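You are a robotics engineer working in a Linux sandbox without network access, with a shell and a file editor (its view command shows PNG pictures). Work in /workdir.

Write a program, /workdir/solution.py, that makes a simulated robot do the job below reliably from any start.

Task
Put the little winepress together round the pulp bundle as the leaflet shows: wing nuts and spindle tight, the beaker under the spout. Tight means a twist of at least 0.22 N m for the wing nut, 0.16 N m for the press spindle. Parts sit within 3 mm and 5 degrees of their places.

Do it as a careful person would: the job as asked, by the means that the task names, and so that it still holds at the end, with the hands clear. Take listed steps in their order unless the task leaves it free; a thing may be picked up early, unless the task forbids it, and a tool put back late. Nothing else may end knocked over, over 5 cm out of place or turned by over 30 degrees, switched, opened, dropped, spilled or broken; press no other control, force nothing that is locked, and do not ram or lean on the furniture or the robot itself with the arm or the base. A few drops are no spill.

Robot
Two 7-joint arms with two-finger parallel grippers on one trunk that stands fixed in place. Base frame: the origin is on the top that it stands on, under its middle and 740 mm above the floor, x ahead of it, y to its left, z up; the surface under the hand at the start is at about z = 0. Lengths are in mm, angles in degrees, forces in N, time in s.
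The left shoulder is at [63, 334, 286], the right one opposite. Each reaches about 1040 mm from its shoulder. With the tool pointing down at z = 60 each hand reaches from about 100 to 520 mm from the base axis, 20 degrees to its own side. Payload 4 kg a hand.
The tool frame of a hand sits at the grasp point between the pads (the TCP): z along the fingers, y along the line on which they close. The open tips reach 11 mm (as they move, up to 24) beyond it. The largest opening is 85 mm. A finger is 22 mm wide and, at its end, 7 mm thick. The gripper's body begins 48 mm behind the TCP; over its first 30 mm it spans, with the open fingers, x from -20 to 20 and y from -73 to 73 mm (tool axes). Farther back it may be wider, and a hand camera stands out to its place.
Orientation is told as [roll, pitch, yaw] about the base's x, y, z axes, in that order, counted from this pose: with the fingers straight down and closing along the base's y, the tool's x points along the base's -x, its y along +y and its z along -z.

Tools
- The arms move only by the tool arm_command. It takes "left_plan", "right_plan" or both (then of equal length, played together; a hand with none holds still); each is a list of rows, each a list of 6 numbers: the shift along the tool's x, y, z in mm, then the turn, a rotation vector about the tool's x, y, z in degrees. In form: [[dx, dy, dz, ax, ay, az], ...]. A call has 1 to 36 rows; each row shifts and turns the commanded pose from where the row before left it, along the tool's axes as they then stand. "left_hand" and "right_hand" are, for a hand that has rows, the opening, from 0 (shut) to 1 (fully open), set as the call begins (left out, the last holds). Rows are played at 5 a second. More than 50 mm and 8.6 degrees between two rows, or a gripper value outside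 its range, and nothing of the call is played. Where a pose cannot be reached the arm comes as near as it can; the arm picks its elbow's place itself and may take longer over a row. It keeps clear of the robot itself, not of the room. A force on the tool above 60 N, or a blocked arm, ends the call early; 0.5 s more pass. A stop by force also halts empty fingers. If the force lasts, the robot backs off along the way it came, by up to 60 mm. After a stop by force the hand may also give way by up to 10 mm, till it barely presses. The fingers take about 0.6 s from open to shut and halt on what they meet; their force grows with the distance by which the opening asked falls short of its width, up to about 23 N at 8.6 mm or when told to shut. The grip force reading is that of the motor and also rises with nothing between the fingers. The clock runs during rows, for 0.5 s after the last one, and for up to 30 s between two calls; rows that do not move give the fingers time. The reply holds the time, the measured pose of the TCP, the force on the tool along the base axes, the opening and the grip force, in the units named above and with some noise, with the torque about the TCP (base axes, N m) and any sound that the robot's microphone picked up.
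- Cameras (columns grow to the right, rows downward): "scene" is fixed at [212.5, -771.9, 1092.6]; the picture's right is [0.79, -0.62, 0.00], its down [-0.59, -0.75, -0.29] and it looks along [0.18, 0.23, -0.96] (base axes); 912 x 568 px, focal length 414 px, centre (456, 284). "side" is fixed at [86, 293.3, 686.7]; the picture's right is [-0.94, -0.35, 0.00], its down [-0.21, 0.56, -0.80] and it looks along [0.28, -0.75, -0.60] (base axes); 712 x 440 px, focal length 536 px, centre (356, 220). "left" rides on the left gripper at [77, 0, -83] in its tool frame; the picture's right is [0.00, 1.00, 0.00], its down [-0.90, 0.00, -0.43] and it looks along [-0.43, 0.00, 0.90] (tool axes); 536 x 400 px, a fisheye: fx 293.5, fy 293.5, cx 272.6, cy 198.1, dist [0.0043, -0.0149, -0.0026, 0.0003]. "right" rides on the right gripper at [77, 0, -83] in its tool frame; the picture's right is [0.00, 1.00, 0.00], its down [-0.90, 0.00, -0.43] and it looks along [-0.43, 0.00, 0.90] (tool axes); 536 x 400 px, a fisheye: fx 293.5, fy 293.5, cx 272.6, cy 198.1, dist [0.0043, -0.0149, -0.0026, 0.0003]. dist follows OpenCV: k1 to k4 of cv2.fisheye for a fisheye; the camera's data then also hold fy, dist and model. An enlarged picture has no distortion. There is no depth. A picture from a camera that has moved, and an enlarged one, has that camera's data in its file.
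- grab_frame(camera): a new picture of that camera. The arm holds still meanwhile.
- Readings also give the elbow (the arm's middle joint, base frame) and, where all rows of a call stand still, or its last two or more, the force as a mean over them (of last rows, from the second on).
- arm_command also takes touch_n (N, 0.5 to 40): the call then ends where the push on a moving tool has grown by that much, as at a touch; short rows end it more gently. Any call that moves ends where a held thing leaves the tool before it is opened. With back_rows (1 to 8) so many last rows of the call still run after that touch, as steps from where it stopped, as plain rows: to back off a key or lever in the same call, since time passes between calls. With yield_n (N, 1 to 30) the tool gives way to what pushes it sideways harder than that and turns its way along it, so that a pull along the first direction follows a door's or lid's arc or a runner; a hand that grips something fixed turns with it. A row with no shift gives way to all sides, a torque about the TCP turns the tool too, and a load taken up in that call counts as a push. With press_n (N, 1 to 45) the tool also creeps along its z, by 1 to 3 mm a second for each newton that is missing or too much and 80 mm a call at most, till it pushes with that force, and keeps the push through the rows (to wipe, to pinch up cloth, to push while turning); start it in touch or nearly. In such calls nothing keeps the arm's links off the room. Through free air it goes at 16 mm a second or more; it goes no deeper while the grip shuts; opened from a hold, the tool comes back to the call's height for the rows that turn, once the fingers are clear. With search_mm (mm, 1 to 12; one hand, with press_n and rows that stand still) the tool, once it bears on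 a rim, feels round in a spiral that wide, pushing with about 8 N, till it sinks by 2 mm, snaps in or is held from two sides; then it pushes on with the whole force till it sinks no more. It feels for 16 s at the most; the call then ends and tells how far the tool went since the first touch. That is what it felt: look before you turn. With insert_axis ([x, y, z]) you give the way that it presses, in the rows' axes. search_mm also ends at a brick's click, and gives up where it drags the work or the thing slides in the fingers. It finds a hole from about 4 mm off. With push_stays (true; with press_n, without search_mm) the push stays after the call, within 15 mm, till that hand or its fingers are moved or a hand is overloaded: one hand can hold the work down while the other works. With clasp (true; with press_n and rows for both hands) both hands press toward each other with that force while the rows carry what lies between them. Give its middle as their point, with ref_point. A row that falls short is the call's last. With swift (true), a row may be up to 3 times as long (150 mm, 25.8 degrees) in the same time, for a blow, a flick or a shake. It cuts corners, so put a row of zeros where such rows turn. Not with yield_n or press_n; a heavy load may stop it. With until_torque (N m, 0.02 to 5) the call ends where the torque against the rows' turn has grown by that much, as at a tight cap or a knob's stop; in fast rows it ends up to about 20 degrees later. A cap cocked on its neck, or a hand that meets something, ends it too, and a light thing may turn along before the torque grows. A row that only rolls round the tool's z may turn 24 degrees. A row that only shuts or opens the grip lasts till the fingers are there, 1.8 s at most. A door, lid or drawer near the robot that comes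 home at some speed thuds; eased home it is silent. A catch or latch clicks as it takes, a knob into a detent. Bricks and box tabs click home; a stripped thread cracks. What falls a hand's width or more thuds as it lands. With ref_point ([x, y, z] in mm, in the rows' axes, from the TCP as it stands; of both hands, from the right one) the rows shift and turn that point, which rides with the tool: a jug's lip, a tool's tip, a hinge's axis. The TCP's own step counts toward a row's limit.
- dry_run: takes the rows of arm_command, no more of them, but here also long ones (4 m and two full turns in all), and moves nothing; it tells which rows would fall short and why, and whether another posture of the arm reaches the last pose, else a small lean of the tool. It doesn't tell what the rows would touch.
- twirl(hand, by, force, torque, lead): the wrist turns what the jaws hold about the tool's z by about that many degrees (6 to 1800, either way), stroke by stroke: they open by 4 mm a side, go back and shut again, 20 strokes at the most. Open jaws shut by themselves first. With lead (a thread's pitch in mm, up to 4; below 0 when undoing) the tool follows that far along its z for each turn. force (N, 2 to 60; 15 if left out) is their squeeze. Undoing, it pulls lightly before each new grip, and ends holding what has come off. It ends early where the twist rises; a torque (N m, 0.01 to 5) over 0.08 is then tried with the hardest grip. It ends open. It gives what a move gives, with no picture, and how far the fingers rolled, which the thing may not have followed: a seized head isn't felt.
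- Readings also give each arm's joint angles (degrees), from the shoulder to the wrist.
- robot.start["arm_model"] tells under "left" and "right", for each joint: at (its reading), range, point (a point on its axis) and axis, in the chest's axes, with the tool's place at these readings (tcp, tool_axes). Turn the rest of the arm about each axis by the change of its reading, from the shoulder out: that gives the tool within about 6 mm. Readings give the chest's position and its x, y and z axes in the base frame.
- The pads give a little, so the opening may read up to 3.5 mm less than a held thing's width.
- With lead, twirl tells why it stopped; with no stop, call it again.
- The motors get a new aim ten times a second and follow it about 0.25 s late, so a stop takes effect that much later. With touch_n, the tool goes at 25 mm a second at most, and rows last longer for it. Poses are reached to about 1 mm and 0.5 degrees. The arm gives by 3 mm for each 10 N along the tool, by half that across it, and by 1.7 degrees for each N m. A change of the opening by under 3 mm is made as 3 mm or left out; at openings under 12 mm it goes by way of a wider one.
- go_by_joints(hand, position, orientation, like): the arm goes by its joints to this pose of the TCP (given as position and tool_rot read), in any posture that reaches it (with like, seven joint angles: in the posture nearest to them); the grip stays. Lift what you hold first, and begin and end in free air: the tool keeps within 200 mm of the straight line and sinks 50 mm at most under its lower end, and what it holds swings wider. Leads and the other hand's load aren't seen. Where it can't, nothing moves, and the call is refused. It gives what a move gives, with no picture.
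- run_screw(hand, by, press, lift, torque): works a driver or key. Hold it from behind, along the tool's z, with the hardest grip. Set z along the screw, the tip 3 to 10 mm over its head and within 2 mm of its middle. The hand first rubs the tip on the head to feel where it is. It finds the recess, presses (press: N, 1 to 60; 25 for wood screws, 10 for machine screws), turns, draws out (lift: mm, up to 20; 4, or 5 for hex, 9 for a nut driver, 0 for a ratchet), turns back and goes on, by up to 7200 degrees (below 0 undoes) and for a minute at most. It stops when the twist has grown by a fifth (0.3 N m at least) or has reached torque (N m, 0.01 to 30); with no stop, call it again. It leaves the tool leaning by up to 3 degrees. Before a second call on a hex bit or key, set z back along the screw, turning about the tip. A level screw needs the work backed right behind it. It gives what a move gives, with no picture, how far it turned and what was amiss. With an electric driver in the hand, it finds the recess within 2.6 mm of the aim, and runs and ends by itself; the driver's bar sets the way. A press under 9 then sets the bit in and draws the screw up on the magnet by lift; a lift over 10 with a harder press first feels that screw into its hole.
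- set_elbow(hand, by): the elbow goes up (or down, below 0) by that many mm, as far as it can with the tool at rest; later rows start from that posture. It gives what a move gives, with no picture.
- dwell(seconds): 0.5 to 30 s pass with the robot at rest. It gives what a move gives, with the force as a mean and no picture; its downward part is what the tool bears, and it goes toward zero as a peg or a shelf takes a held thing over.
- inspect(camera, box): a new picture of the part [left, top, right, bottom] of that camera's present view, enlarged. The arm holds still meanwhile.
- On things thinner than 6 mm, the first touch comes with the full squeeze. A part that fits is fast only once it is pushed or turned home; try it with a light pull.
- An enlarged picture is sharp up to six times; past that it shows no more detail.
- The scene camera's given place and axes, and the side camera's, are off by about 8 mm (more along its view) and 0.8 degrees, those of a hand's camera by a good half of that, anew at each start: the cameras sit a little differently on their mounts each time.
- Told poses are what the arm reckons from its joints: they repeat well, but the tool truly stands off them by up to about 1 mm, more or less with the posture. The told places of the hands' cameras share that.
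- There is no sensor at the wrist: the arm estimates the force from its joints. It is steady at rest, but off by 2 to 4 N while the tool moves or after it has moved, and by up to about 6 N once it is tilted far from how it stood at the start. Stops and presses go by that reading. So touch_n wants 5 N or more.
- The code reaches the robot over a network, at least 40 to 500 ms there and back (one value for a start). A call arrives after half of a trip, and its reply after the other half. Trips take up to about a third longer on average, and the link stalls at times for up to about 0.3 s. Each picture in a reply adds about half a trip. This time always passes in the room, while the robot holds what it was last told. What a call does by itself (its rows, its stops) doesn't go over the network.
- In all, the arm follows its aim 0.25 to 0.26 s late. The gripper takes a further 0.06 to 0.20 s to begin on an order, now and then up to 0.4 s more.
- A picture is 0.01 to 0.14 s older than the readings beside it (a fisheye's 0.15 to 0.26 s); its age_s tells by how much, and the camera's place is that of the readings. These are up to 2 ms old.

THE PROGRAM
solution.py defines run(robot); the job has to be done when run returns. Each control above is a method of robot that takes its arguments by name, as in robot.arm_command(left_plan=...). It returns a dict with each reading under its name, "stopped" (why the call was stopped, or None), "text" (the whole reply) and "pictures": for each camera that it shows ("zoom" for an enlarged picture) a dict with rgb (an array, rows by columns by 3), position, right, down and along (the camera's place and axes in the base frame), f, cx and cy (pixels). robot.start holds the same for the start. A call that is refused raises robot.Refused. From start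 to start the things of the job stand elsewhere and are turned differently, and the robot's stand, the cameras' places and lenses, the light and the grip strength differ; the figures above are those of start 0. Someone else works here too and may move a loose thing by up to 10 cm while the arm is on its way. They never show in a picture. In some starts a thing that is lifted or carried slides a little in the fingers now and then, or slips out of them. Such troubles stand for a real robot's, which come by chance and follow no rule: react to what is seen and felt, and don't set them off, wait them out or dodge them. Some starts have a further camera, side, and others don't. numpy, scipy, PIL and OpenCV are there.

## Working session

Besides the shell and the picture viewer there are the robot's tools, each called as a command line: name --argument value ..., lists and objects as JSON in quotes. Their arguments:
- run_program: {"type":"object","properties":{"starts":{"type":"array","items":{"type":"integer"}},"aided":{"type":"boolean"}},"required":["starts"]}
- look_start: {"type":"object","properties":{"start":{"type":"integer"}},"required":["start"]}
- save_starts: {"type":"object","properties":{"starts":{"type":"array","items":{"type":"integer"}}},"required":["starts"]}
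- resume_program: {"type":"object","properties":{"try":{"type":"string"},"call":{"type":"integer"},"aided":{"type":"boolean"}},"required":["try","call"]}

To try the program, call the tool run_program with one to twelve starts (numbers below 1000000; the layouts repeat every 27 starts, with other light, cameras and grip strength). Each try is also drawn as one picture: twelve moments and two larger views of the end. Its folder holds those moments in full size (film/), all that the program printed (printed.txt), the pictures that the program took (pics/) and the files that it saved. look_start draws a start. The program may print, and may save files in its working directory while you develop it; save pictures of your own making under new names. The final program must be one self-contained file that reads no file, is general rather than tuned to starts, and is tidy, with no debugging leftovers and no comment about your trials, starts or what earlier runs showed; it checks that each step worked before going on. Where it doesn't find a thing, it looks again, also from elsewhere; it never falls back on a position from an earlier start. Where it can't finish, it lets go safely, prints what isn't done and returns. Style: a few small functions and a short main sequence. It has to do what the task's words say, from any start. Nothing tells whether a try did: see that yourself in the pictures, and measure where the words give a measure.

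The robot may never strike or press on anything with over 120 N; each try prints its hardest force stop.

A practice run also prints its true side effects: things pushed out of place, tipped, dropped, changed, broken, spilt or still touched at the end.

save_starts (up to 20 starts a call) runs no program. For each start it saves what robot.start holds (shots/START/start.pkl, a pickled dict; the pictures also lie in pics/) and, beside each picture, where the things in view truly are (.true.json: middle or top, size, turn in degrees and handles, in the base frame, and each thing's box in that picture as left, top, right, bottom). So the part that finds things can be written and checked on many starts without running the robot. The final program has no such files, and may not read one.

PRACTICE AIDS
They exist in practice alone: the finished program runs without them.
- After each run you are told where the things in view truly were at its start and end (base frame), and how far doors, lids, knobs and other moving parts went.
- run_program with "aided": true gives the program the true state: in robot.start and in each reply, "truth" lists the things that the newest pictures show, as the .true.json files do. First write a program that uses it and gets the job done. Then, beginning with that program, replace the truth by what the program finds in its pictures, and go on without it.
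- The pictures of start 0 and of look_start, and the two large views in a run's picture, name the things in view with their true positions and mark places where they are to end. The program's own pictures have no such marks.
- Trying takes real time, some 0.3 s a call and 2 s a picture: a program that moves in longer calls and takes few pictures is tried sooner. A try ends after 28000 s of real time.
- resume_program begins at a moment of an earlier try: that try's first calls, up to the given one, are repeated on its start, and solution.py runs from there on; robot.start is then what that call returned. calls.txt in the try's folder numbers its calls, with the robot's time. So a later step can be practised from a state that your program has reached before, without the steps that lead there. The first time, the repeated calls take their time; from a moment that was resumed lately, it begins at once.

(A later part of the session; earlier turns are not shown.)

```bash
cd /workdir && ls && wc -l src/*.py && cat src/50_bench.py
```

```text
__pycache__
all_truth.txt
an.py
build.py
cases.pkl
cases.py
dv.py
e1.py
e10.py
e11.py
e2.py
e3.py
e4.py
e5.py
e6.py
e7.py
e8.py
e9.py
ed.py
fit001.jpg
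fit002.jpg
fit003.jpg
fit004.jpg
fit005.jpg
fit006.jpg
fit007.jpg
fit008.jpg
fit009.jpg
fit010.jpg
fit011.jpg
fit012.jpg
fit013.jpg
fit014.jpg
fit015.jpg
fit016.jpg
fit017.jpg
fit018.jpg
fit019.jpg
fit020.jpg
fit021.jpg
fit022.jpg
fit023.jpg
fit024.jpg
fit025.jpg
fit026.jpg
fit027.jpg
fit028.jpg
fit029.jpg
fit030.jpg
fit031.jpg
fit032.jpg
fit033.jpg
fit034.jpg
fit035.jpg
fit036.jpg
fit037.jpg
fit038.jpg
fit039.jpg
fit040.jpg
fit041.jpg
fit042.jpg
fit043.jpg
fit044.jpg
fit045.jpg
fit046.jpg
fit047.jpg
fit048.jpg
fit049.jpg
fit050.jpg
fit051.jpg
fit052.jpg
fit053.jpg
fit054.jpg
fitlab.py
fits.py
g1.py
g2.py
g3.py
g4.py
geo.py
hp.py
ld.py
lg.sh
lib0.py
lib1.py
mk.py
mont.py
my
o1.txt
o2.txt
pb.py
pics
runs
samples.py
seg.sh
shots
slips.py
solution.py
src
src_026
src_030
src_033
src_034
st.py
start0
t1.py
t10.py
t11.py
t12.py
t13.py
t14.py
t15.py
t16.py
t17.py
t18.py
t19.py
t2.py
t20.py
t21.py
t22.py
t23.py
t24.py
t3.py
t4.py
t5.py
t6.py
t7.py
t8.py
t9.py
tb.py
tc.py
tcol.py
td.py
te.py
tf.py
th.py
th2.py
th3.py
tj.py
tk.py
tp.py
ts.py
tsp.py
tsp2.py
tt.py
tv.py
x1.py
x2.py
x3.py
x4.py
x5.py
x6.py
x_drop.py
x_feel.py
x_nudge.py
xd.py
   76 src/10_geometry.py
  183 src/20_shapes.py
  190 src/30_vision.py
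  181 src/35_parts.py
  214 src/40_motion.py
  252 src/50_bench.py
  135 src/55_grips.py
  300 src/60_work.py
   22 src/dev.py
 1553 total


# ---------------------------------------------------------------- looking and travelling

def lookouts(again):
    """High poses from which the hand camera sees the whole table; other ones for a second look."""
    stand = pose(400, 0, 350, 270, 15) if again else pose(380, 0, 400, 90, 15)
    return [pose(*SHOULDER[:2], yaw=swing) @ stand @ DOWN for swing in range(-88 if again else -75, 76, 27)]


class Bench:
    """The hand, and what is known of the things on the table."""

    def __init__(self, robot):
        self.robot, self.hand = robot, Hand(robot)
        self.lens = robot.start['pictures']['right']
        View.mount, View.error = inv(self.hand.at) @ camera_pose(self.lens), np.eye(4)
        self.parts, self.first_views, self.open_spots = [], [], []
        self.held = self.hold = self.pinched = None  # the part in the fingers, its pose there and their opening

    @property
    def base(self):
        return self.parts[0]

    def all(self, name):
        return [part for part in self.parts if part.kind.name == name]

    def things(self, *but):
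        return [(TRUNK, np.eye(4))] + [(part.kind.shape, part.X) for part in self.parts if part not in but]

    def near(self, X, reach, *but):
        """The things that may hide something at X."""
        return [(shape, Y) for shape, Y in self.things(*but)[1:]
                if norm(placed(Y, shape.skin)[:, :2] - X[:2, 3], axis=1).min() < reach]

    def racked(self, part):
        pockets = self.all('rack')[0].X @ POCKETS
        return (part.kind.name == 'stave' and part is not self.held and tilt(part.X) < 10
                and norm((pockets - part.X)[:, :3, 3], axis=1).min() < 12)

    def riders(self, stand):
        """A thing and the parts that move with it."""
        return [part for part in self.parts if part is stand or stand is self.base and part.done
                or stand.kind.name == 'rack' and self.racked(part)]

    def look(self, points=None):
        """A new picture: enlarged round the points, if they take up a small part of it."""
        size = np.array(self.lens['rgb'].shape[1::-1])
        uv = to_pixels(self.lens, placed(inv(self.hand.at @ View.mount), points)) if points is not None else [0 * size, size]
        low, high = np.clip([np.min(uv, 0) - 20, np.max(uv, 0) + 20], 0, size)
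        half = max(50, *(high - low) / 2)
        if half > 180:
            reply = self.robot.grab_frame(camera='right')
        else:
            middle = np.clip((low + high) / 2, half, size - half)
            reply = self.robot.inspect(camera='right', box=[int(n) for n in (*middle - half, *middle + half)])
        load = [(self.held.kind.shape, self.hold)] if self.held and points is None else []
        return View(next(iter(reply['pictures'].values())), self.hand.width, load)

    def travel(self, goal, width=None):
        """Take the hand and what it holds to goal, clear of all things."""
        hand, room = self.hand, Room(self.things(self.held))
        points = np.vstack([gripper(round(w)).skin for w in (hand.width, width or hand.width)]
                           + ([placed(self.hold, self.held.kind.shape.skin)] if self.held else []))
        for attempt in range(2):
            cost, path = min(((room.cost(path, points), path) for path in routes(hand.aim, goal)), key=lambda way: way[0])
            log('  travel', show(goal @ DOWN), 'cost', cost, len(path), 'top', path[:, 2, 3].max().round())  #dev
            if cost < np.inf and hand.can_follow(path):
                stopped = hand.play([*path[1:], goal], width)
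                if stopped:
                    raise Failed(stopped)
                if norm(gap(hand.at, goal)) < 4:
                    return
            if not attempt:
                self.unfold(goal)
        raise Failed('the arm has no way there')

    def aside(self, X):
        """The shift that takes a part at X out from under the spout; none if it is not there."""
        under = norm((self.base.X @ UNDER_SPOUT - X)[:3, 3]) < 30
        return pose(*-28 * under * self.base.X[:3, 1])

    def check_grip(self):
        """Make sure that the held part is still between the fingers."""
        if self.hand.width < self.pinched * 0.4:
            part, self.held = self.held, None
            part.X = self.hand.at @ self.hold
            self.search(part)
            raise Failed(f'the {part.kind.name} has slipped out')

    def let_go(self, part, width):
        """Open the fingers to that width and draw them back from a part."""
        if self.held:
            part.X, self.held = self.hand.at @ self.hold, None
        self.hand.grip(width)
        self.hand.play(through(way_out(self.hand.aim, self.aside(part.X), 15, HOVER), 20))
        self.hand.grip(85)

    def unfold(self, goal):
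        """Rise, and take an easy posture high above goal."""
        self.hand.move(raised(self.hand.aim, max(0, 380 - self.hand.aim[2, 3])))
        self.hand.go_by_joints(from_polar(overhead(to_polar(goal), 400, 0)))

    def park_left(self):
        """Take the left arm out of the way."""
        x, y, z = self.robot.start['left_position']
        corners = [T @ DOWN for T in (pose(x, y, z), pose(460, y, 420), pose(380, 330, 450, 30), pose(150, 680, 450, 100))]
        path = np.concatenate([corners[:1], through(corners, 45)])
        self.robot.arm_command(left_plan=gap(path[:-1], path[1:]).tolist())

    def overview(self, again=False):
        """Wide pictures of the whole table."""
        views = []
        for T in lookouts(again)[::1 if bearing(self.hand.aim[:3, 3] - SHOULDER) < 0 else -1]:
            self.travel(T, None if self.held else 85)
            views.append(self.look())
        return views

    def guesses(self, kind, chart, lost):
        """Poses that a part of that kind may have, each with how far off it may be."""
        holder, places = HOLDERS.get(kind.name, ('', ()))
        poses = chart.matches(kind, lost) + [stand.X @ X for stand in self.all(holder) for X in places]
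        seats = [self.base.X @ seat for seat in SEATS.get(kind.name, ()) if lost]
        return [(X, 3) for X in poses] + [(X, 2 if kind.period else 15) for X in seats]

    def find(self, name, chart, last):
        """The pose at which a chart best shows a further part of that kind, or None; it was last seen at last."""
        kind, found = KINDS[name], [(0.06, None)]
        for X, reach in self.guesses(kind, chart, last is not None):
            others = self.near(X, 150)
            views = clearest(chart.views, placed(X, kind.shape.skin[::5]), others)
            if name == 'base':
                X, quality = fit(PRESS, X, views[:1], (6, 6, 5, 0.7, 0.7, 3))
            else:
                X, quality = kind.fit(X, views, others, reach)
            if name == 'leaflet' and X[:2, 0] @ X[:2, 3] < 300:
                continue  # it stands behind the work and faces the robot
            if all(norm(part.centre - kind.centre(X)) > 18 for part in self.all(name)):
                away = 0 if last is None else norm((X - last)[:2, 3])
                found.append((quality * chart.likeness(kind, X) / (1 + (away / 400) ** 2), X))
                log('  candidate', name, show(X), round(quality, 2), round(found[-1][0], 2))  #dev
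        return max(found, key=itemgetter(0))[1]

    def discover(self, name, chart, last=None):
        """The pose of a further part of that kind; what the chart does not show is looked for from elsewhere."""
        X = self.find(name, chart, last)
        if X is None:
            X = self.find(name, Chart(self.overview(again=True), self.things(), chart.news), last)
        if X is None:
            raise Lost(f'the {name} is not to be seen')
        log('found', name, show(X))  #dev
        return X

    def survey(self):
        """Find the press, the parts and what is in the way, and calibrate the camera."""
        self.park_left()
        self.hand.go_by_joints(lookouts(False)[1])
        self.first_views = self.overview()
        for names in (('base', 'leaflet'),
                      ('rack', 'block', 'beam', 'hoop', 'follower', 'bundle', 'beaker', 'spindle', 'nut', 'nut')):
            chart = Chart(self.first_views, self.things())
            for name in names:
                self.parts.append(Part(KINDS[name], self.discover(name, chart)))
            if 'base' in names:
                self.calibrate(self.base)
        self.open_spots = chart.open_spots()
        self.parts += [Part(KINDS['stave'], self.all('rack')[0].X @ pocket) for pocket in POCKETS]

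    def search(self, part):
        """Find a part that is not where it was thought to be; returns how far from there it is."""
        log('SEARCH', part.kind.name)  #dev
        part.searches += 1
        if part.searches > 10:
            raise Lost(f'the {part.kind.name} is lost')
        views, known, riders = self.overview(), self.parts, self.riders(part)
        self.parts = [other for other in known if other not in riders and other is not self.held]
        try:
            chart, earlier = Chart(views, self.things()), Chart(self.first_views, self.things())
            chart.news = partial(chart.changes, earlier=earlier, X=part.X, reach=part.kind.radius + 30)
            X = self.discover(part.kind.name, chart, part.X)
        finally:
            self.parts = known
        if tilt(X) < 45:
            X = min(spun(X, part.kind.period or 360), key=lambda X: norm(gap(part.X, X)))
        before, shift = part.centre, X @ inv(part.X)
        for rider in riders:
            rider.X = shift @ rider.X
        return norm(part.centre - before)

    def sight(self, part, reach):
        """Put the pose of a part right by a close look, or else search for it; returns whether it was there."""
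        view, rack, kind = self.look(part.skin), self.all('rack')[0], part.kind
        if self.racked(part):
            self.check_stand(rack, view)
        if self.locate(part, view, reach):
            return True
        if (not self.racked(part) or self.search(rack) < 8) and self.search(part) < 25:  # it lies in another way
            others, spot = self.near(part.X, 150, part), pose(*part.centre[:2])
            X, quality = max((kind.fit(spot @ X, [view], others, 14) for X in kind.stances(True, 16)), key=itemgetter(1))
            log('restance', round(quality, 2), show(X)); keep(view, kind.shape, X, others)  #dev
            part.X = X if quality > kind.match else part.X
        return False

    def locate(self, part, view, reach=2, slack=None):
        """Put the pose of a part right by a close view; returns whether it is there."""
        kind, others = part.kind, self.near(part.X, 150, part)
        doubts = [(reach, slack), (9, 2), (4, 10)]
        if self.racked(part) or part.done:
            doubts = [(2, 2, 20) if part.done else (1.5, slack)]
        X, quality = narrowest((kind.fit(part.X, [view], others, *doubt) for doubt in doubts), 1.3 * kind.match)
        log('locate', part.kind.name, round(quality, 2), show(X), 'moved', gap(part.X, X)); keep(view, part.kind.shape, X, self.near(part.X, 150, part))  #dev
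        if quality > kind.match:
            part.X = X
        return quality > kind.match

    def check_hold(self, view):
        """Put right how the held part sits in the fingers; returns whether it shows there."""
        kind, pivot = self.held.kind, view.tool @ pose(z=15)
        fits = (fit(kind.shape, view.tool @ self.hold, [view], (slide, 0.7, slide, skew, swing, skew), (), pivot)
                for slide, swing, skew in ((1.3, 1, 0.8), (3, 4, 1), (6, 8, 1), (5, 18, 9)))
        X, quality = narrowest(fits, 1.5 * kind.match)
        log('hold', kind.name, round(quality, 2), 'moved', gap(pivot, X @ inv(view.tool @ self.hold) @ pivot)); keep(view, kind.shape, X, ())  #dev
        if quality > kind.match:
            self.hold = inv(view.tool) @ X
        return quality > kind.match

    def check_stand(self, stand, view, *loose):
        """Put right where the press or the rack stands, with all that it holds; returns whether it is there."""
        riders = [part for part in self.riders(stand) if part not in loose]
        group = Group([(part.kind.shape, inv(stand.X) @ part.X) for part in riders])
        others = [(part.kind.shape, part.X) for part in loose]
        others += [(self.held.kind.shape, view.tool @ self.hold)] if self.held else []
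        fits = (fit(group, raised(stand.X, -stand.X[2, 3]), [view], (far, far, 1, 0, 0, turn), others)
                for far, turn in ((1.5, 0.3), (6, 2)))
        X, quality = narrowest(fits, 1.6 * stand.kind.match)
        log('press' if stand is self.base else 'rack', round(quality, 2), 'moved', gap(stand.X, X)); keep(view, group, X, others)  #dev
        shift = X @ inv(stand.X)
        for part in riders if quality > stand.kind.match else ():
            part.X = shift @ part.X
        return quality > stand.kind.match

    def calibrate(self, base):
        """Look at the press from several sides, to learn its place and how the camera sits."""
        views, swing = [], bearing(base.X[:3, 3] - SHOULDER)
        for yaw, height in ((35, 330), (95, 190), (155, 330), (215, 190), (275, 330)):
            T = pose(*base.X[:2, 3], height, swing + yaw) @ pose(-30, 0, 0, 0, 10) @ DOWN
            if strain(T) < 1.5:
                self.travel(T)
                views.append(self.look(placed(base.X, np.vstack([circle(95, 70), circle(30, 4, 0, -116)]))))
        fingers = finger_faces(self.hand.grip(20))
        close_up = self.look(placed(self.hand.at, fingers.marks[:, :3]))
        base.X, base.done = calibrate(views, base.X, close_up, fingers), True
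```

```bash
cd /workdir && cat src/60_work.py
```

```text
# ---------------------------------------------------------------- picking and placing

def hover(bench, part, grip):
    """Go above a part, for the grip like that one which suits it as it is now seen. Returns that grip."""
    kind, X = part.kind, raised(part.X, grip.job.drop / 2 * (part.X[2, 3] > 100))  # the hoop, but no stave with it
    poses = [T for T, width in grips(kind, kind.pinches + kind.weak, X) if width == grip.width]
    T = min(poses, key=lambda T: norm(gap(grip.T, T) * (0.2, 0.2, 0.2, 1, 1, 1)), default=grip.T)
    bench.hand.move(bench.hand.toward(bench.aside(X) @ raised(T, HOVER)), wait=2)
    return grip._replace(T=T)


def drag(bench, part):
    """Draw a part on the table into the open, with the shut fingertips pressed on its top."""
    hand, room = bench.hand, Room(bench.things(part))
    T, shift = plan_drag(bench, part, room)
    log('DRAG', show(T @ DOWN), shift[:2, 3])  #dev
    bench.travel(raised(T, HOVER), 0)
    if hand.move(raised(T, -8), 10, touch_n=6):
        hand.press(line(hand.aim, shift @ hand.aim, 6))
        part.X = shift @ part.X
    hand.move(raised(hand.aim, HOVER), 20)


def approach(bench, part, job):
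    """Hover over a part until two looks agree on its place. Returns the grip for it."""
    for _ in range(3):
        grip = plan(bench, part, job)
        if grip is None:
            break
        part.tried.append(grip.T)
        bench.travel(bench.aside(part.X) @ raised(grip.T, HOVER), 85)
        for look in range(4):
            before, seen = part.centre, bench.sight(part, 2 if look else 4)
            shift = norm(part.centre[:2] - before[:2])
            if not seen or shift > 10:
                break
            grip = hover(bench, part, grip)
            if look and shift < 2.5:
                return grip
    if bench.search(part) < 25 and part.centre[2] < 40:
        drag(bench, part)
    raise Failed(f'the {part.kind.name} cannot be gripped where it lies')


def close_on(bench, part, grip):
    """From its hover, bring the fingers down round a part and shut them."""
    hand, aside = bench.hand, bench.aside(part.X)
    hand.grip(grip.width + CLEARANCE)
    hand.play(through(way_out(inv(aside) @ raised(hand.aim, -HOVER), aside, 15, HOVER)[::-1], 10), touch_n=10)
    if hand.at[2, 3] > grip.T[2, 3] + 5 or abs(hand.grip(0) - grip.width) > 4:
        bench.let_go(part, grip.width + CLEARANCE)
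        raise Failed(f'the fingers missed the {part.kind.name}')


def pick(bench, part, grip):
    """From its hover, take hold of a part, lift it, and see that it has come along as it should."""
    hand, aside = bench.hand, bench.aside(part.X)
    close_on(bench, part, grip)
    bench.held, bench.hold, bench.pinched = part, inv(hand.at) @ part.X, hand.width
    if part.X[2, 3] < 20:
        part.homes.append(part.X)
    slowly = through(way_out(hand.aim, aside, 4, 20), 5)
    hand.play([*slowly, *line(slowly[-1], raised(slowly[-1], max(30, np.ptp(part.skin[:, 2]) - 8)), 20)])
    bench.check_grip()
    if not bench.check_hold(bench.look(placed(hand.at @ bench.hold, part.kind.shape.skin))):
        raise Failed(f'the {part.kind.name} is not held as it should be')


def lower(hand, end, job, aside):
    """Bring the hand down to end, feeling for the way in if need be. Returns whether it has got there."""
    T = hand.toward(end)
    corners = way_out(T, aside, 4, job.rise)[:0:-1]
    if hand.move(corners[0], wait=1):
        return False
    hand.play(through([*corners, raised(T, -5 - job.drop)], 10), touch_n=8)
    touch = raised(hand.aim, 2)
    log('put', 'short by', gap(end, hand.at), round(hand.at[2, 3] - end[2, 3], 1))  #dev
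    for _ in range(3):  # the crossbeam may find one stud at a time
        if hand.at[2, 3] < end[2, 3] + job.depth or aside[:2, 3].any() or not hand.feel():
            break
    if hand.at[2, 3] < touch[2, 3] - 4: log('put', 'short by', gap(end, hand.at), round(hand.at[2, 3] - end[2, 3], 1))  #dev
    if hand.at[2, 3] < end[2, 3] + job.depth and norm((hand.at - end)[:2, 3]) < 8:
        return True
    hand.play(through([hand.aim, touch, aside @ raised(T, touch[2, 3] - T[2, 3]), corners[0]], 10))
    return False


def put(bench, job, seat):
    """Lower the held part onto a seat of a job and let go."""
    def goal():
        return job.frame(bench) @ seat

    hand, part, skin, aside = bench.hand, bench.held, bench.held.kind.shape.skin, bench.aside(goal())
    bench.travel(aside @ raised(goal(), job.drop + job.rise) @ inv(bench.hold))
    for _ in range(2):
        bench.check_grip()
        view = bench.look(np.vstack([placed(hand.at @ bench.hold, skin), placed(goal(), skin)]))
        if not (bench.check_hold(view) or job.on_table):
            raise Failed(f'the {part.kind.name} has slid in the fingers')
        if not (job.on_table or bench.check_stand(bench.base, view) or bench.check_stand(bench.base, bench.look())):
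            bench.search(bench.base)
            raise Failed('the press does not show where it stood')
        if lower(hand, raised(goal(), job.drop) @ inv(bench.hold), job, aside):
            bench.let_go(part, bench.pinched + CLEARANCE)
            part.X = goal()
            return
    raise Failed(f'the {part.kind.name} does not go into its place')


def set_aside(bench):
    """Put the held part down, back where it came from if that can be done."""
    hand, part = bench.hand, bench.held
    room = Room(bench.things(part))
    for stop in (Job(part.homes[-1:], 35, 10, on_table=True), *stops(bench, part, room)):
        with suppress(Failed):
            if bench.held and len(stop.seats):
                bench.check_grip()
                cost, seat = easiest_seat(bench, stop, bench.hold, bench.pinched, room)
                if cost < np.inf:
                    put(bench, stop, seat)
    if bench.held:
        hand.move(raised(hand.aim, 20 - hand.aim[2, 3]), 20, touch_n=6)
        bench.let_go(part, bench.pinched + CLEARANCE)


def offset(bench, part, seat, within):
    """How far to the side of its seat on the press a part is seen; infinite unless it is upright and down."""
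    view = bench.look(np.vstack([part.skin, placed(bench.base.X, circle(70, 70))]))
    if bench.locate(part, view, 2, 1.5):
        bench.check_stand(bench.base, view, part)
        shift, ray = part.centre - part.kind.centre(bench.base.X @ seat), part.centre - view.camera[:3, 3]
        log('offset', part.kind.name, shift - ray * shift[2] / min(ray[2], -0.6 * norm(ray)), shift[2].round(1), round(tilt(part.X), 1))  #dev
        if abs(shift[2]) < 4 and tilt(part.X) < 1.6 * within:
            return shift[:2] - ray[:2] * shift[2] / min(ray[2], -0.6 * norm(ray))  # its distance shows least well
    return np.full(2, np.inf)


def nudge(bench, part, grip, beyond):
    """Take hold of a part that stands on the press below the hand, and slide it onto its seat and so far beyond."""
    hand = bench.hand
    log('NUDGE', beyond)  #dev
    close_on(bench, part, hover(bench, part, grip._replace(T=hand.aim)))
    for _ in range(3):
        shift = offset(bench, part, grip.seat, grip.job.within) - beyond
        if not 1 < norm(shift) < 12:
            break
        before = hand.at
        hand.move(pose(*-shift) @ hand.aim, 2, wait=1)
        part.X = hand.at @ inv(before) @ part.X
    bench.let_go(part, grip.width + CLEARANCE)


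def settle(bench, part, grip):
    """See that a part sits on its seat; one that stands loose there is nudged to its middle."""
    job, beyond = grip.job, np.zeros(2)
    shift = offset(bench, part, grip.seat, job.within)
    for near in (1.7, 2.1, 2.5) * job.loose:
        if near < norm(shift) < 12:
            with suppress(Failed):
                nudge(bench, part, grip, beyond)
            shift = offset(bench, part, grip.seat, job.within)
            beyond = -0.7 * shift.clip(-3, 3)  # it may creep back as it is let go
    if norm(shift) > job.within:
        raise Failed(f'the {part.kind.name} sits badly')
    part.done, part.seat = True, grip.seat


def install(bench, part, job):
    """Bring a part to one of the seats of a job and see that it sits there."""
    trouble = Failed(f'the {part.kind.name} cannot be brought upright')
    for _ in range(10):
        try:
            grip = approach(bench, part, job)
            pick(bench, part, grip)
            put(bench, grip.job, grip.seat)
            if grip.job is job:
                return settle(bench, part, grip)
            part.tried.clear()
        except Lost:
            raise
        except Failed as error:
            log('TROUBLE', error)  #dev
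            trouble = error
            if bench.held:
                set_aside(bench)
    raise trouble


def fit_all(bench, name, every, **way):
    """Put each part of a kind on a seat of its own, turned by any multiple of every."""
    for part in sorted(bench.all(name), key=lambda part: norm(part.X[:2, 3] - SHOULDER[:2])):
        taken = [inv(bench.base.X) @ other.X for other in bench.all(name) if other.done]
        free = [seat for seat in SEATS[name] if all(norm((seat - X)[:2, 3]) > 15 for X in taken)]
        install(bench, part, Job(np.concatenate([spun(seat, every) for seat in free]), **way))
        state(bench, name + str(len(taken)))  #dev


# ---------------------------------------------------------------- tightening

TIGHT = 0.4  # N m; more than is asked, since the twist is read only roughly


def straddle(bench, part, tips, hub, wide):
    """Bring the open fingers down beside the hub of a nut or the spindle, their tips at that height."""
    def over_hub():
        return spun(pose(*part.X[:2, 3], tips + finger_reach(hub), bearing(part.X[:3, 0])), 180) @ DOWN

    hand = bench.hand
    bench.travel(raised(min(over_hub(), key=lambda T: abs(joints(T)[6] - 15)), HOVER), 85)
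    if not bench.locate(part, bench.look(part.skin)):
        raise Failed(f'the {part.kind.name} does not show on the press')
    T = min(over_hub(), key=lambda T: norm(gap(hand.aim, T)))
    hand.move(hand.toward(raised(T, HOVER)), wait=2, width=wide)
    if hand.move(raised(hand.aim, -HOVER), 10, touch_n=10) and hand.at[2, 3] > T[2, 3] + 3:
        bench.let_go(part, wide)
        raise Failed(f'the fingers do not get round the {part.kind.name}')


def screw_down(hand, hub, wide, pitch, travel):
    """Turn what is between the fingers, half a turn at a time. Returns whether it has come tight."""
    idle, height = [hand.twist], hand.aim[2, 3]
    for stroke in range(22):
        free = hand.at
        if abs(hand.grip(0) - hub) > 5:
            return False
        start, turn, nearly = hand.at, joints(hand.aim)[6] + 90, (stroke + 2.5) * pitch / 2 > travel
        stopped = hand.roll(turn, 7 if nearly else 12, pitch * turn / 360, until_torque=0.35)
        log('stroke', stroke, round(turn), hand.twist, bool(stopped))  #dev
        for _ in range(14 if stopped else 0):
            hand.roll(3.5, 2)
            log('prove', round(hand.twist - np.median(idle), 2), hand.width)  #dev
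            if hand.twist - np.median(idle) > TIGHT:
                return True
        shift = ((start + hand.at) / 2 - free)[:2, 3]  # a hand that is off the axis is drawn round it
        if turn > 150 and not stopped and 0.8 < norm(shift) < 6:
            log('recentre', shift)  #dev
            hand.move(pose(*shift) @ hand.aim)
        back = 180 if joints(hand.aim)[6] < -30 else 0
        hand.roll(-back, 18, hand.aim[2, 3] - height, wait=3, width=wide)
        idle.append(hand.twist)
    return False


def tighten(bench, name, tips, hub, pitch, travel):
    """Screw each part of a kind down by travel, until it is tight, and see that it has gone down."""
    for part in bench.all(name):
        wide, seat = 2 * part.kind.shape.skin[:, 0].max() + 14, raised(part.seat, -travel)
        for _ in range(3):
            straddle(bench, part, tips, hub, wide)
            tight = screw_down(bench.hand, hub, wide, pitch, travel)
            part.X = pose(*bench.hand.at[:2, 3], seat[2, 3], bearing(bench.hand.at[:3, 0]) + 25 * tight)
            bench.let_go(part, wide)
            if norm(offset(bench, part, seat, 4)) < 8 and tight:
                break
        else:
            raise Failed(f'the {name} does not come tight')
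        state(bench, 'tight' + name + str(bench.all(name).index(part)))  #dev


# ---------------------------------------------------------------- the job

def withdraw(bench):
    """Put down what the hand still holds, and take the hand clear."""
    if bench.held:
        set_aside(bench)
    with suppress(Failed):
        bench.travel(min(lookouts(False), key=lambda T: norm(gap(bench.hand.aim, T))), 85)


STEPS = (
    ('finding the parts', Bench.survey),
    ('bundle', partial(fit_all, name='bundle', every=15, rise=50, depth=10, loose=True)),
    ('staves', partial(fit_all, name='stave', every=180, rise=105, depth=7)),
    ('hoop', partial(fit_all, name='hoop', every=15, rise=38, depth=4, drop=6.5, loose=True)),
    ('follower', partial(fit_all, name='follower', every=15, rise=60, depth=12, loose=True)),
    ('crossbeam', partial(fit_all, name='beam', every=180, rise=45, depth=6)),
    ('wing nuts', partial(fit_all, name='nut', every=15, rise=25, depth=2.5)),
    ('tightening the wing nuts', partial(tighten, name='nut', tips=193, hub=18.5, pitch=1.25, travel=7.5)),
    ('spindle', partial(fit_all, name='spindle', every=15, rise=45, depth=10, within=5)),
    ('tightening the spindle', partial(tighten, name='spindle', tips=203, hub=21, pitch=1.75, travel=10.5)),
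    ('beaker', partial(fit_all, name='beaker', every=15, rise=70, depth=6, loose=True)),
)


def run(robot):
    _LOG[0] = None; _KEEP.clear()  #dev
    bench = Bench(robot)
    for number, (_, action) in enumerate(STEPS):
        try:
            action(bench)
            if number == 0: state(bench, 'survey')  #dev
        except (Failed, robot.Refused) as error:
            log('GAVE UP', error)  #dev
            print(f'Stopped: {error}. Not done:', ', '.join(name for name, _ in STEPS[number:]))
            break
    else:
        print('The winepress is together.')
    withdraw(bench)
```

```bash
cd /workdir && cat src/30_vision.py src/35_parts.py
```

```text
# ---------------------------------------------------------------- pictures

def camera_pose(picture):
    T = np.eye(4)
    T[:3] = np.column_stack([picture[key] for key in ('right', 'down', 'along', 'position')])
    return T


def to_pixels(lens, points):
    """Where points given in the camera's axes show in its picture."""
    xy, depth = points[..., :2], points[..., 2:]
    if lens.get('model') == 'fisheye':
        r = np.hypot(xy[..., :1], xy[..., 1:]) + 1e-9
        angle = np.minimum(np.arctan2(r, depth), 1.3)
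        xy = xy / r * angle * np.polyval([*lens['dist'][::-1], 1], angle ** 2)
    else:
        xy = xy / np.maximum(depth, 1)
    return xy * (lens['f'], lens.get('fy', lens['f'])) + (lens['cx'], lens['cy'])


def sample(image, pixels):
    flat = pixels.reshape(-1, pixels.shape[-2], 2).astype(np.float32)
    values = cv2.remap(image, flat, None, cv2.INTER_LINEAR, borderMode=cv2.BORDER_REPLICATE)
    return values.reshape(pixels.shape[:-1] + image.shape[2:])


def blurred(image, sigma):
    return cv2.GaussianBlur(image, (0, 0), sigma)


def edge_field(image):
    """For each pixel the doubled direction across its edge: a vector of length 1 on a clear one."""
    gx, gy = (cv2.Sobel(blurred(image, 0.7), -1, *d) for d in ((1, 0), (0, 1)))
    energy = (gx ** 2 + gy ** 2).sum(2)
    scale = cv2.dilate(energy, np.ones((3, 3))) + 0.02 + 4 * np.median(energy)
    return np.dstack([(gx ** 2 - gy ** 2).sum(2), (2 * gx * gy).sum(2)]) / scale[..., None]


def doubled(normals):
    x, y = normals.T
    return np.column_stack([x * x - y * y, 2 * x * y])


class View:
    """A picture of the hand camera."""

    mount = np.eye(4)  # the camera on the tool, as told
    error = np.eye(4)  # how it truly stands off that

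    def __init__(self, picture, width, load=()):
        self.lens, self.told = picture, camera_pose(picture)
        self.tool = self.told @ inv(View.mount)
        self.riders = [(gripper(round(width)), self.tool, 1)] + [(shape, self.tool @ X, 3) for shape, X in load]
        self.image = np.log(picture['rgb'].astype(np.float32) + 25)
        self.field = edge_field(self.image)

    @property
    def camera(self):
        return self.told @ View.error

    def pixels(self, X, points):
        return to_pixels(self.lens, placed(inv(self.camera) @ X, points))

    def shows(self, points, things=()):
        """Which points are in the picture, and hidden neither by the gripper nor by things."""
        uv, eye = self.pixels(np.eye(4), points), self.camera[:3, 3]
        free = ((uv > 4) & (uv < np.array(self.image.shape[1::-1]) - 5)).all(1)
        for shape, X, grown in self.riders + [(*thing, -0.4) for thing in things]:
            free[free] = ~shape.hides(placed(inv(X), points[free]), placed(inv(X), eye[None])[0], grown)
        return free

    def edges(self, shape, X, others):
        """The edge points of a shape at X that show, and the normals of the edges in the picture."""
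        points, ways = shape.outline((inv(X) @ self.camera)[:3, 3])
        shown = self.shows(placed(X, points), [(shape, X), *others])
        points, ways = points[shown], ways[shown]
        along = self.pixels(X, points + 0.1 * ways) - self.pixels(X, points)
        return points, along[:, ::-1] * (1, -1) / (norm(along, axis=1, keepdims=True) + 1e-9)

    def offsets(self, uv, normals, reach):
        """How far along their normals the nearest edges lie from uv, and how much each is worth."""
        t = np.arange(-reach - 1.5, reach + 1.6, 0.5)
        at = uv[:, None] + t[:, None] * normals[:, None]
        profile = sum(sample(self.image, at + s * normals[:, None, ::-1] * (1, -1)) for s in (-1.5, 0, 1.5)) / 3
        slope = norm(profile[:, 4:] - profile[:, :-4], axis=2)
        left, mid, right, t = slope[:, :-2], slope[:, 1:-1], slope[:, 2:], t[3:-3]
        peaks = np.where((mid >= left) & (mid > right), mid, 0)
        best = np.arange(len(uv)), (np.sqrt(peaks) * np.exp(-(t / reach) ** 2)).argmax(1)
        offset = t[best[1]] + 0.25 * ((left - right) / np.minimum(left - 2 * mid + right, -1e-6))[best].clip(-1, 1)
        return offset, peaks[best] ** 2 / (peaks[best] ** 2 + 0.004) / (1 + (3 * offset / reach) ** 2)


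def agreement(views, edges, poses, blur=0.7):
    """How well edge points, carried to each of the poses, lie on like edges of the pictures."""
    total = sum((sample(blurred(view.field, blur), view.pixels(poses, points)) * doubled(normals)).sum((-1, -2))
                for view, (points, normals) in zip(views, edges) if len(points))
    return total / max(30, sum(len(points) for points, _ in edges)) + np.zeros(poses.shape[:-2])


def match(shape, X, views, others):
    return float(agreement(views, [view.edges(shape, X, others) for view in views], X))


def clearest(views, points, others):
    """The three views that show the points best."""
    return sorted(views, key=lambda view: norm(view.camera[:3, 3] - points.mean(0)) / 500
                  - view.shows(points, others).mean())[:3]


def refine(shape, views, others, place, d, spread):
    """Gauss-Newton steps that draw the edges of a shape at place(d) onto those in the pictures."""
    for reach in (4, 3, 2, 2):
        matrix, vector = np.diag(spread ** -2.0), -d / spread ** 2
        poses = place(d + np.vstack([np.zeros(6), 0.05 * np.eye(6)]))
        for view in views:
            points, normals = view.edges(shape, poses[0], others)
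            if len(points):
                uv = view.pixels(poses, points)
                offset, weight = view.offsets(uv[0], normals, reach)
                slopes = ((uv[1:] - uv[0]) * normals).sum(2) / 0.05
                matrix += slopes * weight @ slopes.T
                vector += slopes * weight @ offset
        d = d + np.linalg.solve(matrix, vector)
    return d


def fit(shape, X, views, spread, others=(), pivot=None):
    """The pose near X where a shape matches the pictures best, and how well it does (0 to 1).

    spread tells how far off X may be, along and about the axes of pivot (or its own).
    """
    pivot, spread = X if pivot is None else pivot, np.maximum(spread, 0.01)
    random = np.random.default_rng(0)

    def place(d):
        return pivot @ step(d) @ inv(pivot) @ X

    best = np.zeros((1, 6))
    for share in (1, 0.45, 0.2, 0.1):
        edges = [view.edges(shape, place(best[0]), others) for view in views]
        every = sum(len(points) for points, _ in edges) // 200 + 1
        edges = [(points[::every], normals[::every]) for points, normals in edges]
        view, points = max(zip(views, (points for points, _ in edges)), key=lambda pair: len(pair[1]))
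        if len(points) < 4:
            return X, 0
        noise = random.normal(size=(1200, 6)) * spread * share
        scatter = view.pixels(place(best[0] + noise[:50]), points).std(0).mean()
        tries = np.vstack([best, np.resize(best, noise.shape) + noise])
        scores = agreement(views, edges, place(tries), np.clip(scatter / 5, 0.8, 5))
        best = tries[np.argsort(-scores * (1 - 0.008 * ((tries / spread) ** 2).sum(1)))[:30]]
    X = place(refine(shape, views, others, place, best[0], spread))
    return X, match(shape, X, views, others)


def narrowest(fits, good):
    """Of ever wider fits the first that is good; a wider one counts only if it matches clearly better."""
    best = next(fits)
    while best[1] < good and (wider := next(fits, None)):
        best = wider if wider[1] > 1.2 * best[1] else best
    return best


def calibrate(views, press, close_up, fingers):
    """Find how the camera truly sits, from views of the press and one of the fingers; returns the press's pose."""
    def sighting(shape, X, view, spread):
        X, quality = fit(shape, X, [view], spread)
        log('calibration fit', round(quality, 2), gap(view.tool, X) if shape is fingers else ''); keep(view, shape, X, ())  #dev
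        points = view.edges(shape, X, ())[0]
        return [(view, points, view.pixels(X, points))] * (quality > 0.4)

    def misfit(d):
        View.error = step(d[:6])
        errors = [view.pixels(view.tool if view is close_up else press @ step(d[6:]), points) - uv
                  for view, points, uv in seen]
        return np.concatenate([error.ravel() / 8 for error in errors] + [d / (5, 5, 5, .6, .6, .6, 10, 10, .3, .1, .1, 5)])

    press = pose(*press[:2, 3], 0, bearing(press[:3, 0]))
    seen = sum((sighting(PRESS, press, view, (6, 6, 5, 0.7, 0.7, 2)) for view in views), [])
    if len(seen) < 3:
        raise Failed('the pictures do not show the base clearly')
    d = least_squares(misfit, np.zeros(12), loss='soft_l1').x
    log('calibrated', d.round(2).tolist(), round(abs(misfit(d)[:-12]).mean() * 8, 2))  #dev
    close_up.riders = []
    seen += sighting(fingers, close_up.tool, close_up, (0.7, 1, 0.7, 0, 0, 0))
    d = least_squares(misfit, d, loss='soft_l1').x
    log('calibrated', d.round(2).tolist(), round(abs(misfit(d)[:-12]).mean() * 8, 2))  #dev
    View.error = step(d[:6])
    return press @ step(d[6:])


# ---------------------------------------------------------------- the parts, and finding them

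class Kind:
    """A kind of part.

    In a close view its edges match at least as well as match. tint is its hue, saturation and
    brightness against the table, each with its scatter (side_tint if it lies), and spots are points that
    show it. It looks the same after a turn by period (0: by any). rests are the ways in which it can lie,
    and falls further ones after a mishap, give or take slack in mm and degrees; lying it may roll by so much.
    Each pinch is a frame between the pads with its y along their closing, the width there, how far
    the fingertips go below it, and how far they may lean. The weak pinches only serve to set it
    down in another way.
    """

    def __init__(self, name, shape, match, tint, spots, period=0, pinches=(), weak=(), rests=(np.eye(4),),
                 falls=(), slack=0.4, roll=0, side_tint=None):
        self.name, self.shape, self.match, self.spots = name, shape, match, np.array(spots)
        self.tints = {False: np.array(tint), True: np.array(side_tint or tint)}
        self.period, self.pinches, self.weak = period, list(pinches), list(weak)
        self.middle, self.slack, self.roll = (shape.skin.min(0) + shape.skin.max(0)) / 2, slack, roll
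        self.radius = norm(shape.skin - self.middle, axis=1).max()
        self.rests, self.falls = ([pose(*-self.centre(X)[:2]) @ X for X in ways] for ways in (rests, falls))

    def centre(self, X):
        return placed(X, self.middle[None])[0]

    def likeness(self, colours, lies):
        """How much colours (logarithms, against the table) look like this kind: 0 to 1."""
        (red, green, blue), (usual, scatter) = np.moveaxis(colours, -1, 0), self.tints[lies].T
        offsets = np.stack([np.degrees(np.arctan2(blue - green, red - green)), np.hypot(red - green, blue - green),
                            (red + green + blue) / 3], -1) - usual
        offsets[..., 0] = (offsets[..., 0] + 180) % 360 - 180
        return np.exp(-0.5 * ((offsets / scatter) ** 2).sum(-1)).astype(np.float32)

    def stances(self, fallen, spacing):
        """The poses in which such a part can rest with its middle over the origin; its ends lie so far apart."""
        for rest in self.rests + self.falls * fallen:
            period = self.period if tilt(rest) < 45 else 360
            for yaw in np.linspace(0, period, int(np.radians(period) * self.radius / spacing) + 1, endpoint=False):
                yield pose(yaw=yaw) @ rest

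    def fit(self, X, views, others, reach, slack=None, turn=None):
        """The pose of such a part that lies within about reach of X, and how well it matches."""
        slack, lies = slack or self.slack, tilt(X) > 45
        turn = turn or (np.degrees(reach / self.radius) if self.period or lies else 0)
        spread = reach, reach, slack, slack, slack + self.roll * lies, turn
        return fit(self.shape, X, views, spread, others, pose(*self.centre(X), bearing(X[:3, 0])))


def all_round(frame, *pinch, by=15, over=180):
    return [(pose(yaw=yaw) @ frame, *pinch) for yaw in range(0, over, by)]


ANY = (0, 1000)
OAK = (-51, 9), (0.44, 0.16), ANY
KINDS = {kind.name: kind for kind in (
    Kind('base', PRESS, 0.2, ((-12, 10), (0.5, 0.2), ANY), circle(89, 70, corners=12), 360),
    Kind('leaflet', LEAFLET, 0.2, ((-47, 20), (0.14, 0.1), (0.05, 0.4)), box((10,), range(-200, 201, 25), (17,)), 360),
    Kind('rack', RACK, 0.2, OAK, box((-70, -26, 26, 70), (-60, -24, 24, 60), (20,)), 180),
    Kind('block', BLOCK, 0.2, OAK, box((-20, 20), (-20, 20), (30,)), 90),
    Kind('beam', BEAM, 0.38, ((-9, 10), (0.78, 0.25), ANY), box((-135, -90, -40, 40, 90, 135), (-10, 10), (18,)), 180,
         [(pose(z=10), 34, 7, 30)]),
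    Kind('hoop', HOOP, 0.35, (ANY, (0.07, 0.15), (0.15, 0.5)), circle(63, 19, corners=12), 0,
         all_round(pose(0, 63, 14), 15, 4, 20, over=360)),
    Kind('follower', FOLLOWER, 0.33, ((-37, 10), (0.41, 0.15), (-0.67, 0.35)), circle(40, 13, corners=12), 0,
         all_round(pose(z=34), 40, 8, 40)),
    Kind('bundle', BUNDLE, 0.18, ((-5, 18), (0.27, 0.12), ANY), circle(32, 32, corners=12), 0,
         all_round(pose(z=47), 20.5, 8, 40), rests=[pose(z=4)], slack=2),
    Kind('stave', STAVE, 0.3, OAK, box((-12, 0, 12), (0,), (10, 47, 84)), 180,
         [(pose(z=79), 9, 12, 45), (pose(z=84, yaw=90), 34, 3.5, 50)],
         [pinch for z in (47, 10) for pinch in ((pose(z=z), 9, 10, 45), (pose(z=z, yaw=90), 34, 3.5, 50))],
         rests=[pose(z=4.5, roll=90)], falls=[pose(z=17.4, pitch=90), pose()], slack=1),
    Kind('beaker', BEAKER, 0.26, ((60, 55), (0.08, 0.1), (-0.42, 0.25)), circle(22, 34, corners=12), 0,
         all_round(pose(z=30), 48, 6, 45) + all_round(pose(0, 22.7, 32), 5, 6, 45, over=360),
         falls=[pose(z=23.1, roll=87.4)], side_tint=((112, 25), (0.3, 0.12), ANY)),
    Kind('spindle', SPINDLE, 0.23, (ANY, (0.11, 0.12), (-0.95, 0.25)), box((-22, -11, 0, 11, 22), (0,), (60,)), 180,
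         [(pose(z=60.5, yaw=90), 56, 8, 50)],
         [(pose(z=37, yaw=90), 13, 7, 45)] + [(pose(x, 0, 60.5, roll=90), 16, 7, 15) for x in (-21, 21)],
         rests=[pose(z=11, roll=90)], falls=[pose(z=68.5, roll=180)], slack=1.5, roll=3),
    Kind('nut', NUT, 0.25, ((-67, 10), (0.65, 0.25), ANY), [(-17, 0, 14), (0, 0, 6), (17, 0, 14)], 180,
         [(pose(z=6.5), 18.8, 4, 10)], [(pose(z=15.5, yaw=90), 46, 9.3, 45), (pose(z=8, roll=90), 16, 6, 15)],
         rests=[pose(z=9.5, roll=90), pose()], slack=1, roll=8),
)}
POCKETS = [pose(x, y, 5) for x in (-52, 0, 52) for y in (-48, 0, 48)]
IN_BLOCK = [pose(z=5, yaw=yaw) for yaw in range(0, 180, 15)]
HOLDERS = {'stave': ('rack', POCKETS), 'spindle': ('block', IN_BLOCK)}
SEATS = {'bundle': [pose(z=78.5)], 'stave': SLOTS, 'hoop': [pose(z=136)], 'follower': [pose(z=114)],
         'beam': [pose(z=172)], 'nut': STUDS, 'spindle': [pose(z=169)], 'beaker': [UNDER_SPOUT]}


class Part:
    def __init__(self, kind, X):
        self.kind, self.X = kind, X
        self.seat, self.done, self.searches = None, False, 0
        self.homes, self.tried = [], []  # where on the table it was taken from; the grips that were tried on it

    @property
    def centre(self):
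        return self.kind.centre(self.X)

    @property
    def skin(self):
        return placed(self.X, self.kind.shape.skin)


class Chart:
    """The table as seen from straight above, put together from several views.

    news gives for each height a map of where a part may be looked for at all.
    """

    cell = 3
    grid = np.stack(np.meshgrid(np.arange(-90, 750, cell), np.arange(-1030, 362, cell), [0.0]), -1)[:, :, 0]

    def __init__(self, views, things, news=lambda z: 1):
        self.views, self.things, self.news = views, things, news
        self.layer, self.tinted = lru_cache(None)(self.draw_layer), lru_cache(None)(self.draw_tint)
        self.table, self.free = np.zeros(3), Room(things).height(self.grid) < 10
        ahead = self.draw_layer(0)[160:-40, 30:-60, 2:]
        ahead = ahead[ahead.min(2) > 3]  # what no view shows is black
        self.table = np.median(ahead[np.ptp(ahead - np.median(ahead, 0), axis=1) < 0.18], 0)
        self.bare = np.uint8(blurred((np.ptp(self.layer(0)[..., 2:], axis=2) < 0.18).astype(np.float32), 4) > 0.8)
        patches = cv2.findContours(self.bare, cv2.RETR_EXTERNAL, cv2.CHAIN_APPROX_SIMPLE)[0]
        self.top = cv2.fillConvexPoly(0 * self.bare, cv2.convexHull(max(patches, key=cv2.contourArea)), 1)

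    def open_spots(self):
        """Places in easy reach with bare table all round."""
        spots = np.vstack([circle(r, 0, *SHOULDER[:2], -80, 48, 8) for r in (400, 330, 470, 540)])
        clearance = cv2.distanceTransform(self.bare, cv2.DIST_L2, 3) * self.cell
        return spots[sample(clearance, (spots[:, :2] - self.grid[0, 0, :2]) / self.cell) > 55]

    def draw_layer(self, z):
        """The edge field and the colours in the plane at height z."""
        total, weight = 0, 0
        coarse = self.grid[2::4, 2::4] + (0, 0, z)
        for view in self.views:
            image = sample(blurred(view.image, 0.6), view.pixels(pose(z=z), self.grid)) - self.table.astype(np.float32)
            seen = view.shows(coarse.reshape(-1, 3), self.things).reshape(coarse.shape[:2])
            seen = seen * (400 / norm(coarse - view.camera[:3, 3], axis=2)) ** 4
            seen = cv2.resize(cv2.erode(seen, np.ones((2, 2))), image.shape[1::-1])[..., None]
            total, weight = total + np.dstack([edge_field(image), image]) * seen, weight + seen
        return (total / (weight + 1e-3)).astype(np.float32)

    def draw_tint(self, z, kind, lies):
        return kind.likeness(self.layer(z)[..., 2:], lies) * self.news(z) * (self.free | (not lies))

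    def changes(self, z, earlier, X, reach):
        """Where the plane at height z looks other than on an earlier chart, is hidden, or is within reach of X."""
        colours = self.layer(z)[..., 2:]
        change = norm(blurred(colours - earlier.layer(z)[..., 2:], 1), axis=2) / 0.12 - 1
        return (change.clip(0) + ~colours.any(2) + (norm(self.grid[..., :2] - X[:2, 3], axis=2) < reach)).clip(0, 1)

    def likeness(self, kind, X):
        """How well the colours at a pose suit a kind of part."""
        return np.mean([sample(self.tinted(6 * round(p[2] / 6), kind, tilt(X) > 45),
                               (p[None, :2] - self.grid[0, 0, :2]) / self.cell) for p in placed(X, kind.spots)])

    def matches(self, kind, fallen):
        """The free places at which the chart looks most like a part of that kind."""
        def at(maps, point, *more):
            x, y = np.round(point[:2] / self.cell).astype(int)
            return np.roll(maps(6 * round(point[2] / 6), *more), (-y, -x), (0, 1))

        edges = lru_cache(None)(lambda z: blurred(self.layer(z)[..., :2], 0.7))
        stances, scores = list(kind.stances(fallen, 6)), []
        for X in stances:
            points, ways = kind.shape.outline(placed(inv(X), np.array([[0, 0, 600]]))[0])
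            points, ways = placed(X, points), ways @ X[:3, :3].T
            use = np.flatnonzero((abs(ways[:, 2]) < 0.5) & (points[:, 2] < 105))
            use = use[::len(use) // 40 + 1]
            outline = sum(at(edges, p) @ d for p, d in zip(points[use], -doubled(ways[use, :2]).astype(np.float32)))
            tint = sum(at(self.tinted, p, kind, tilt(X) > 45) for p in placed(X, kind.spots))
            scores.append(outline / len(use) * tint / len(kind.spots))
        best, which, found = np.max(scores, 0) * self.top * self.free, np.argmax(scores, 0), []
        for _ in range(8 if fallen else 4):
            cell = np.unravel_index(best.argmax(), best.shape)
            found.append(pose(*self.grid[cell]) @ stances[which[cell]])
            cv2.circle(best, (int(cell[1]), int(cell[0])), 60 if kind.radius > 200 else 6, 0, -1)
        return found
```

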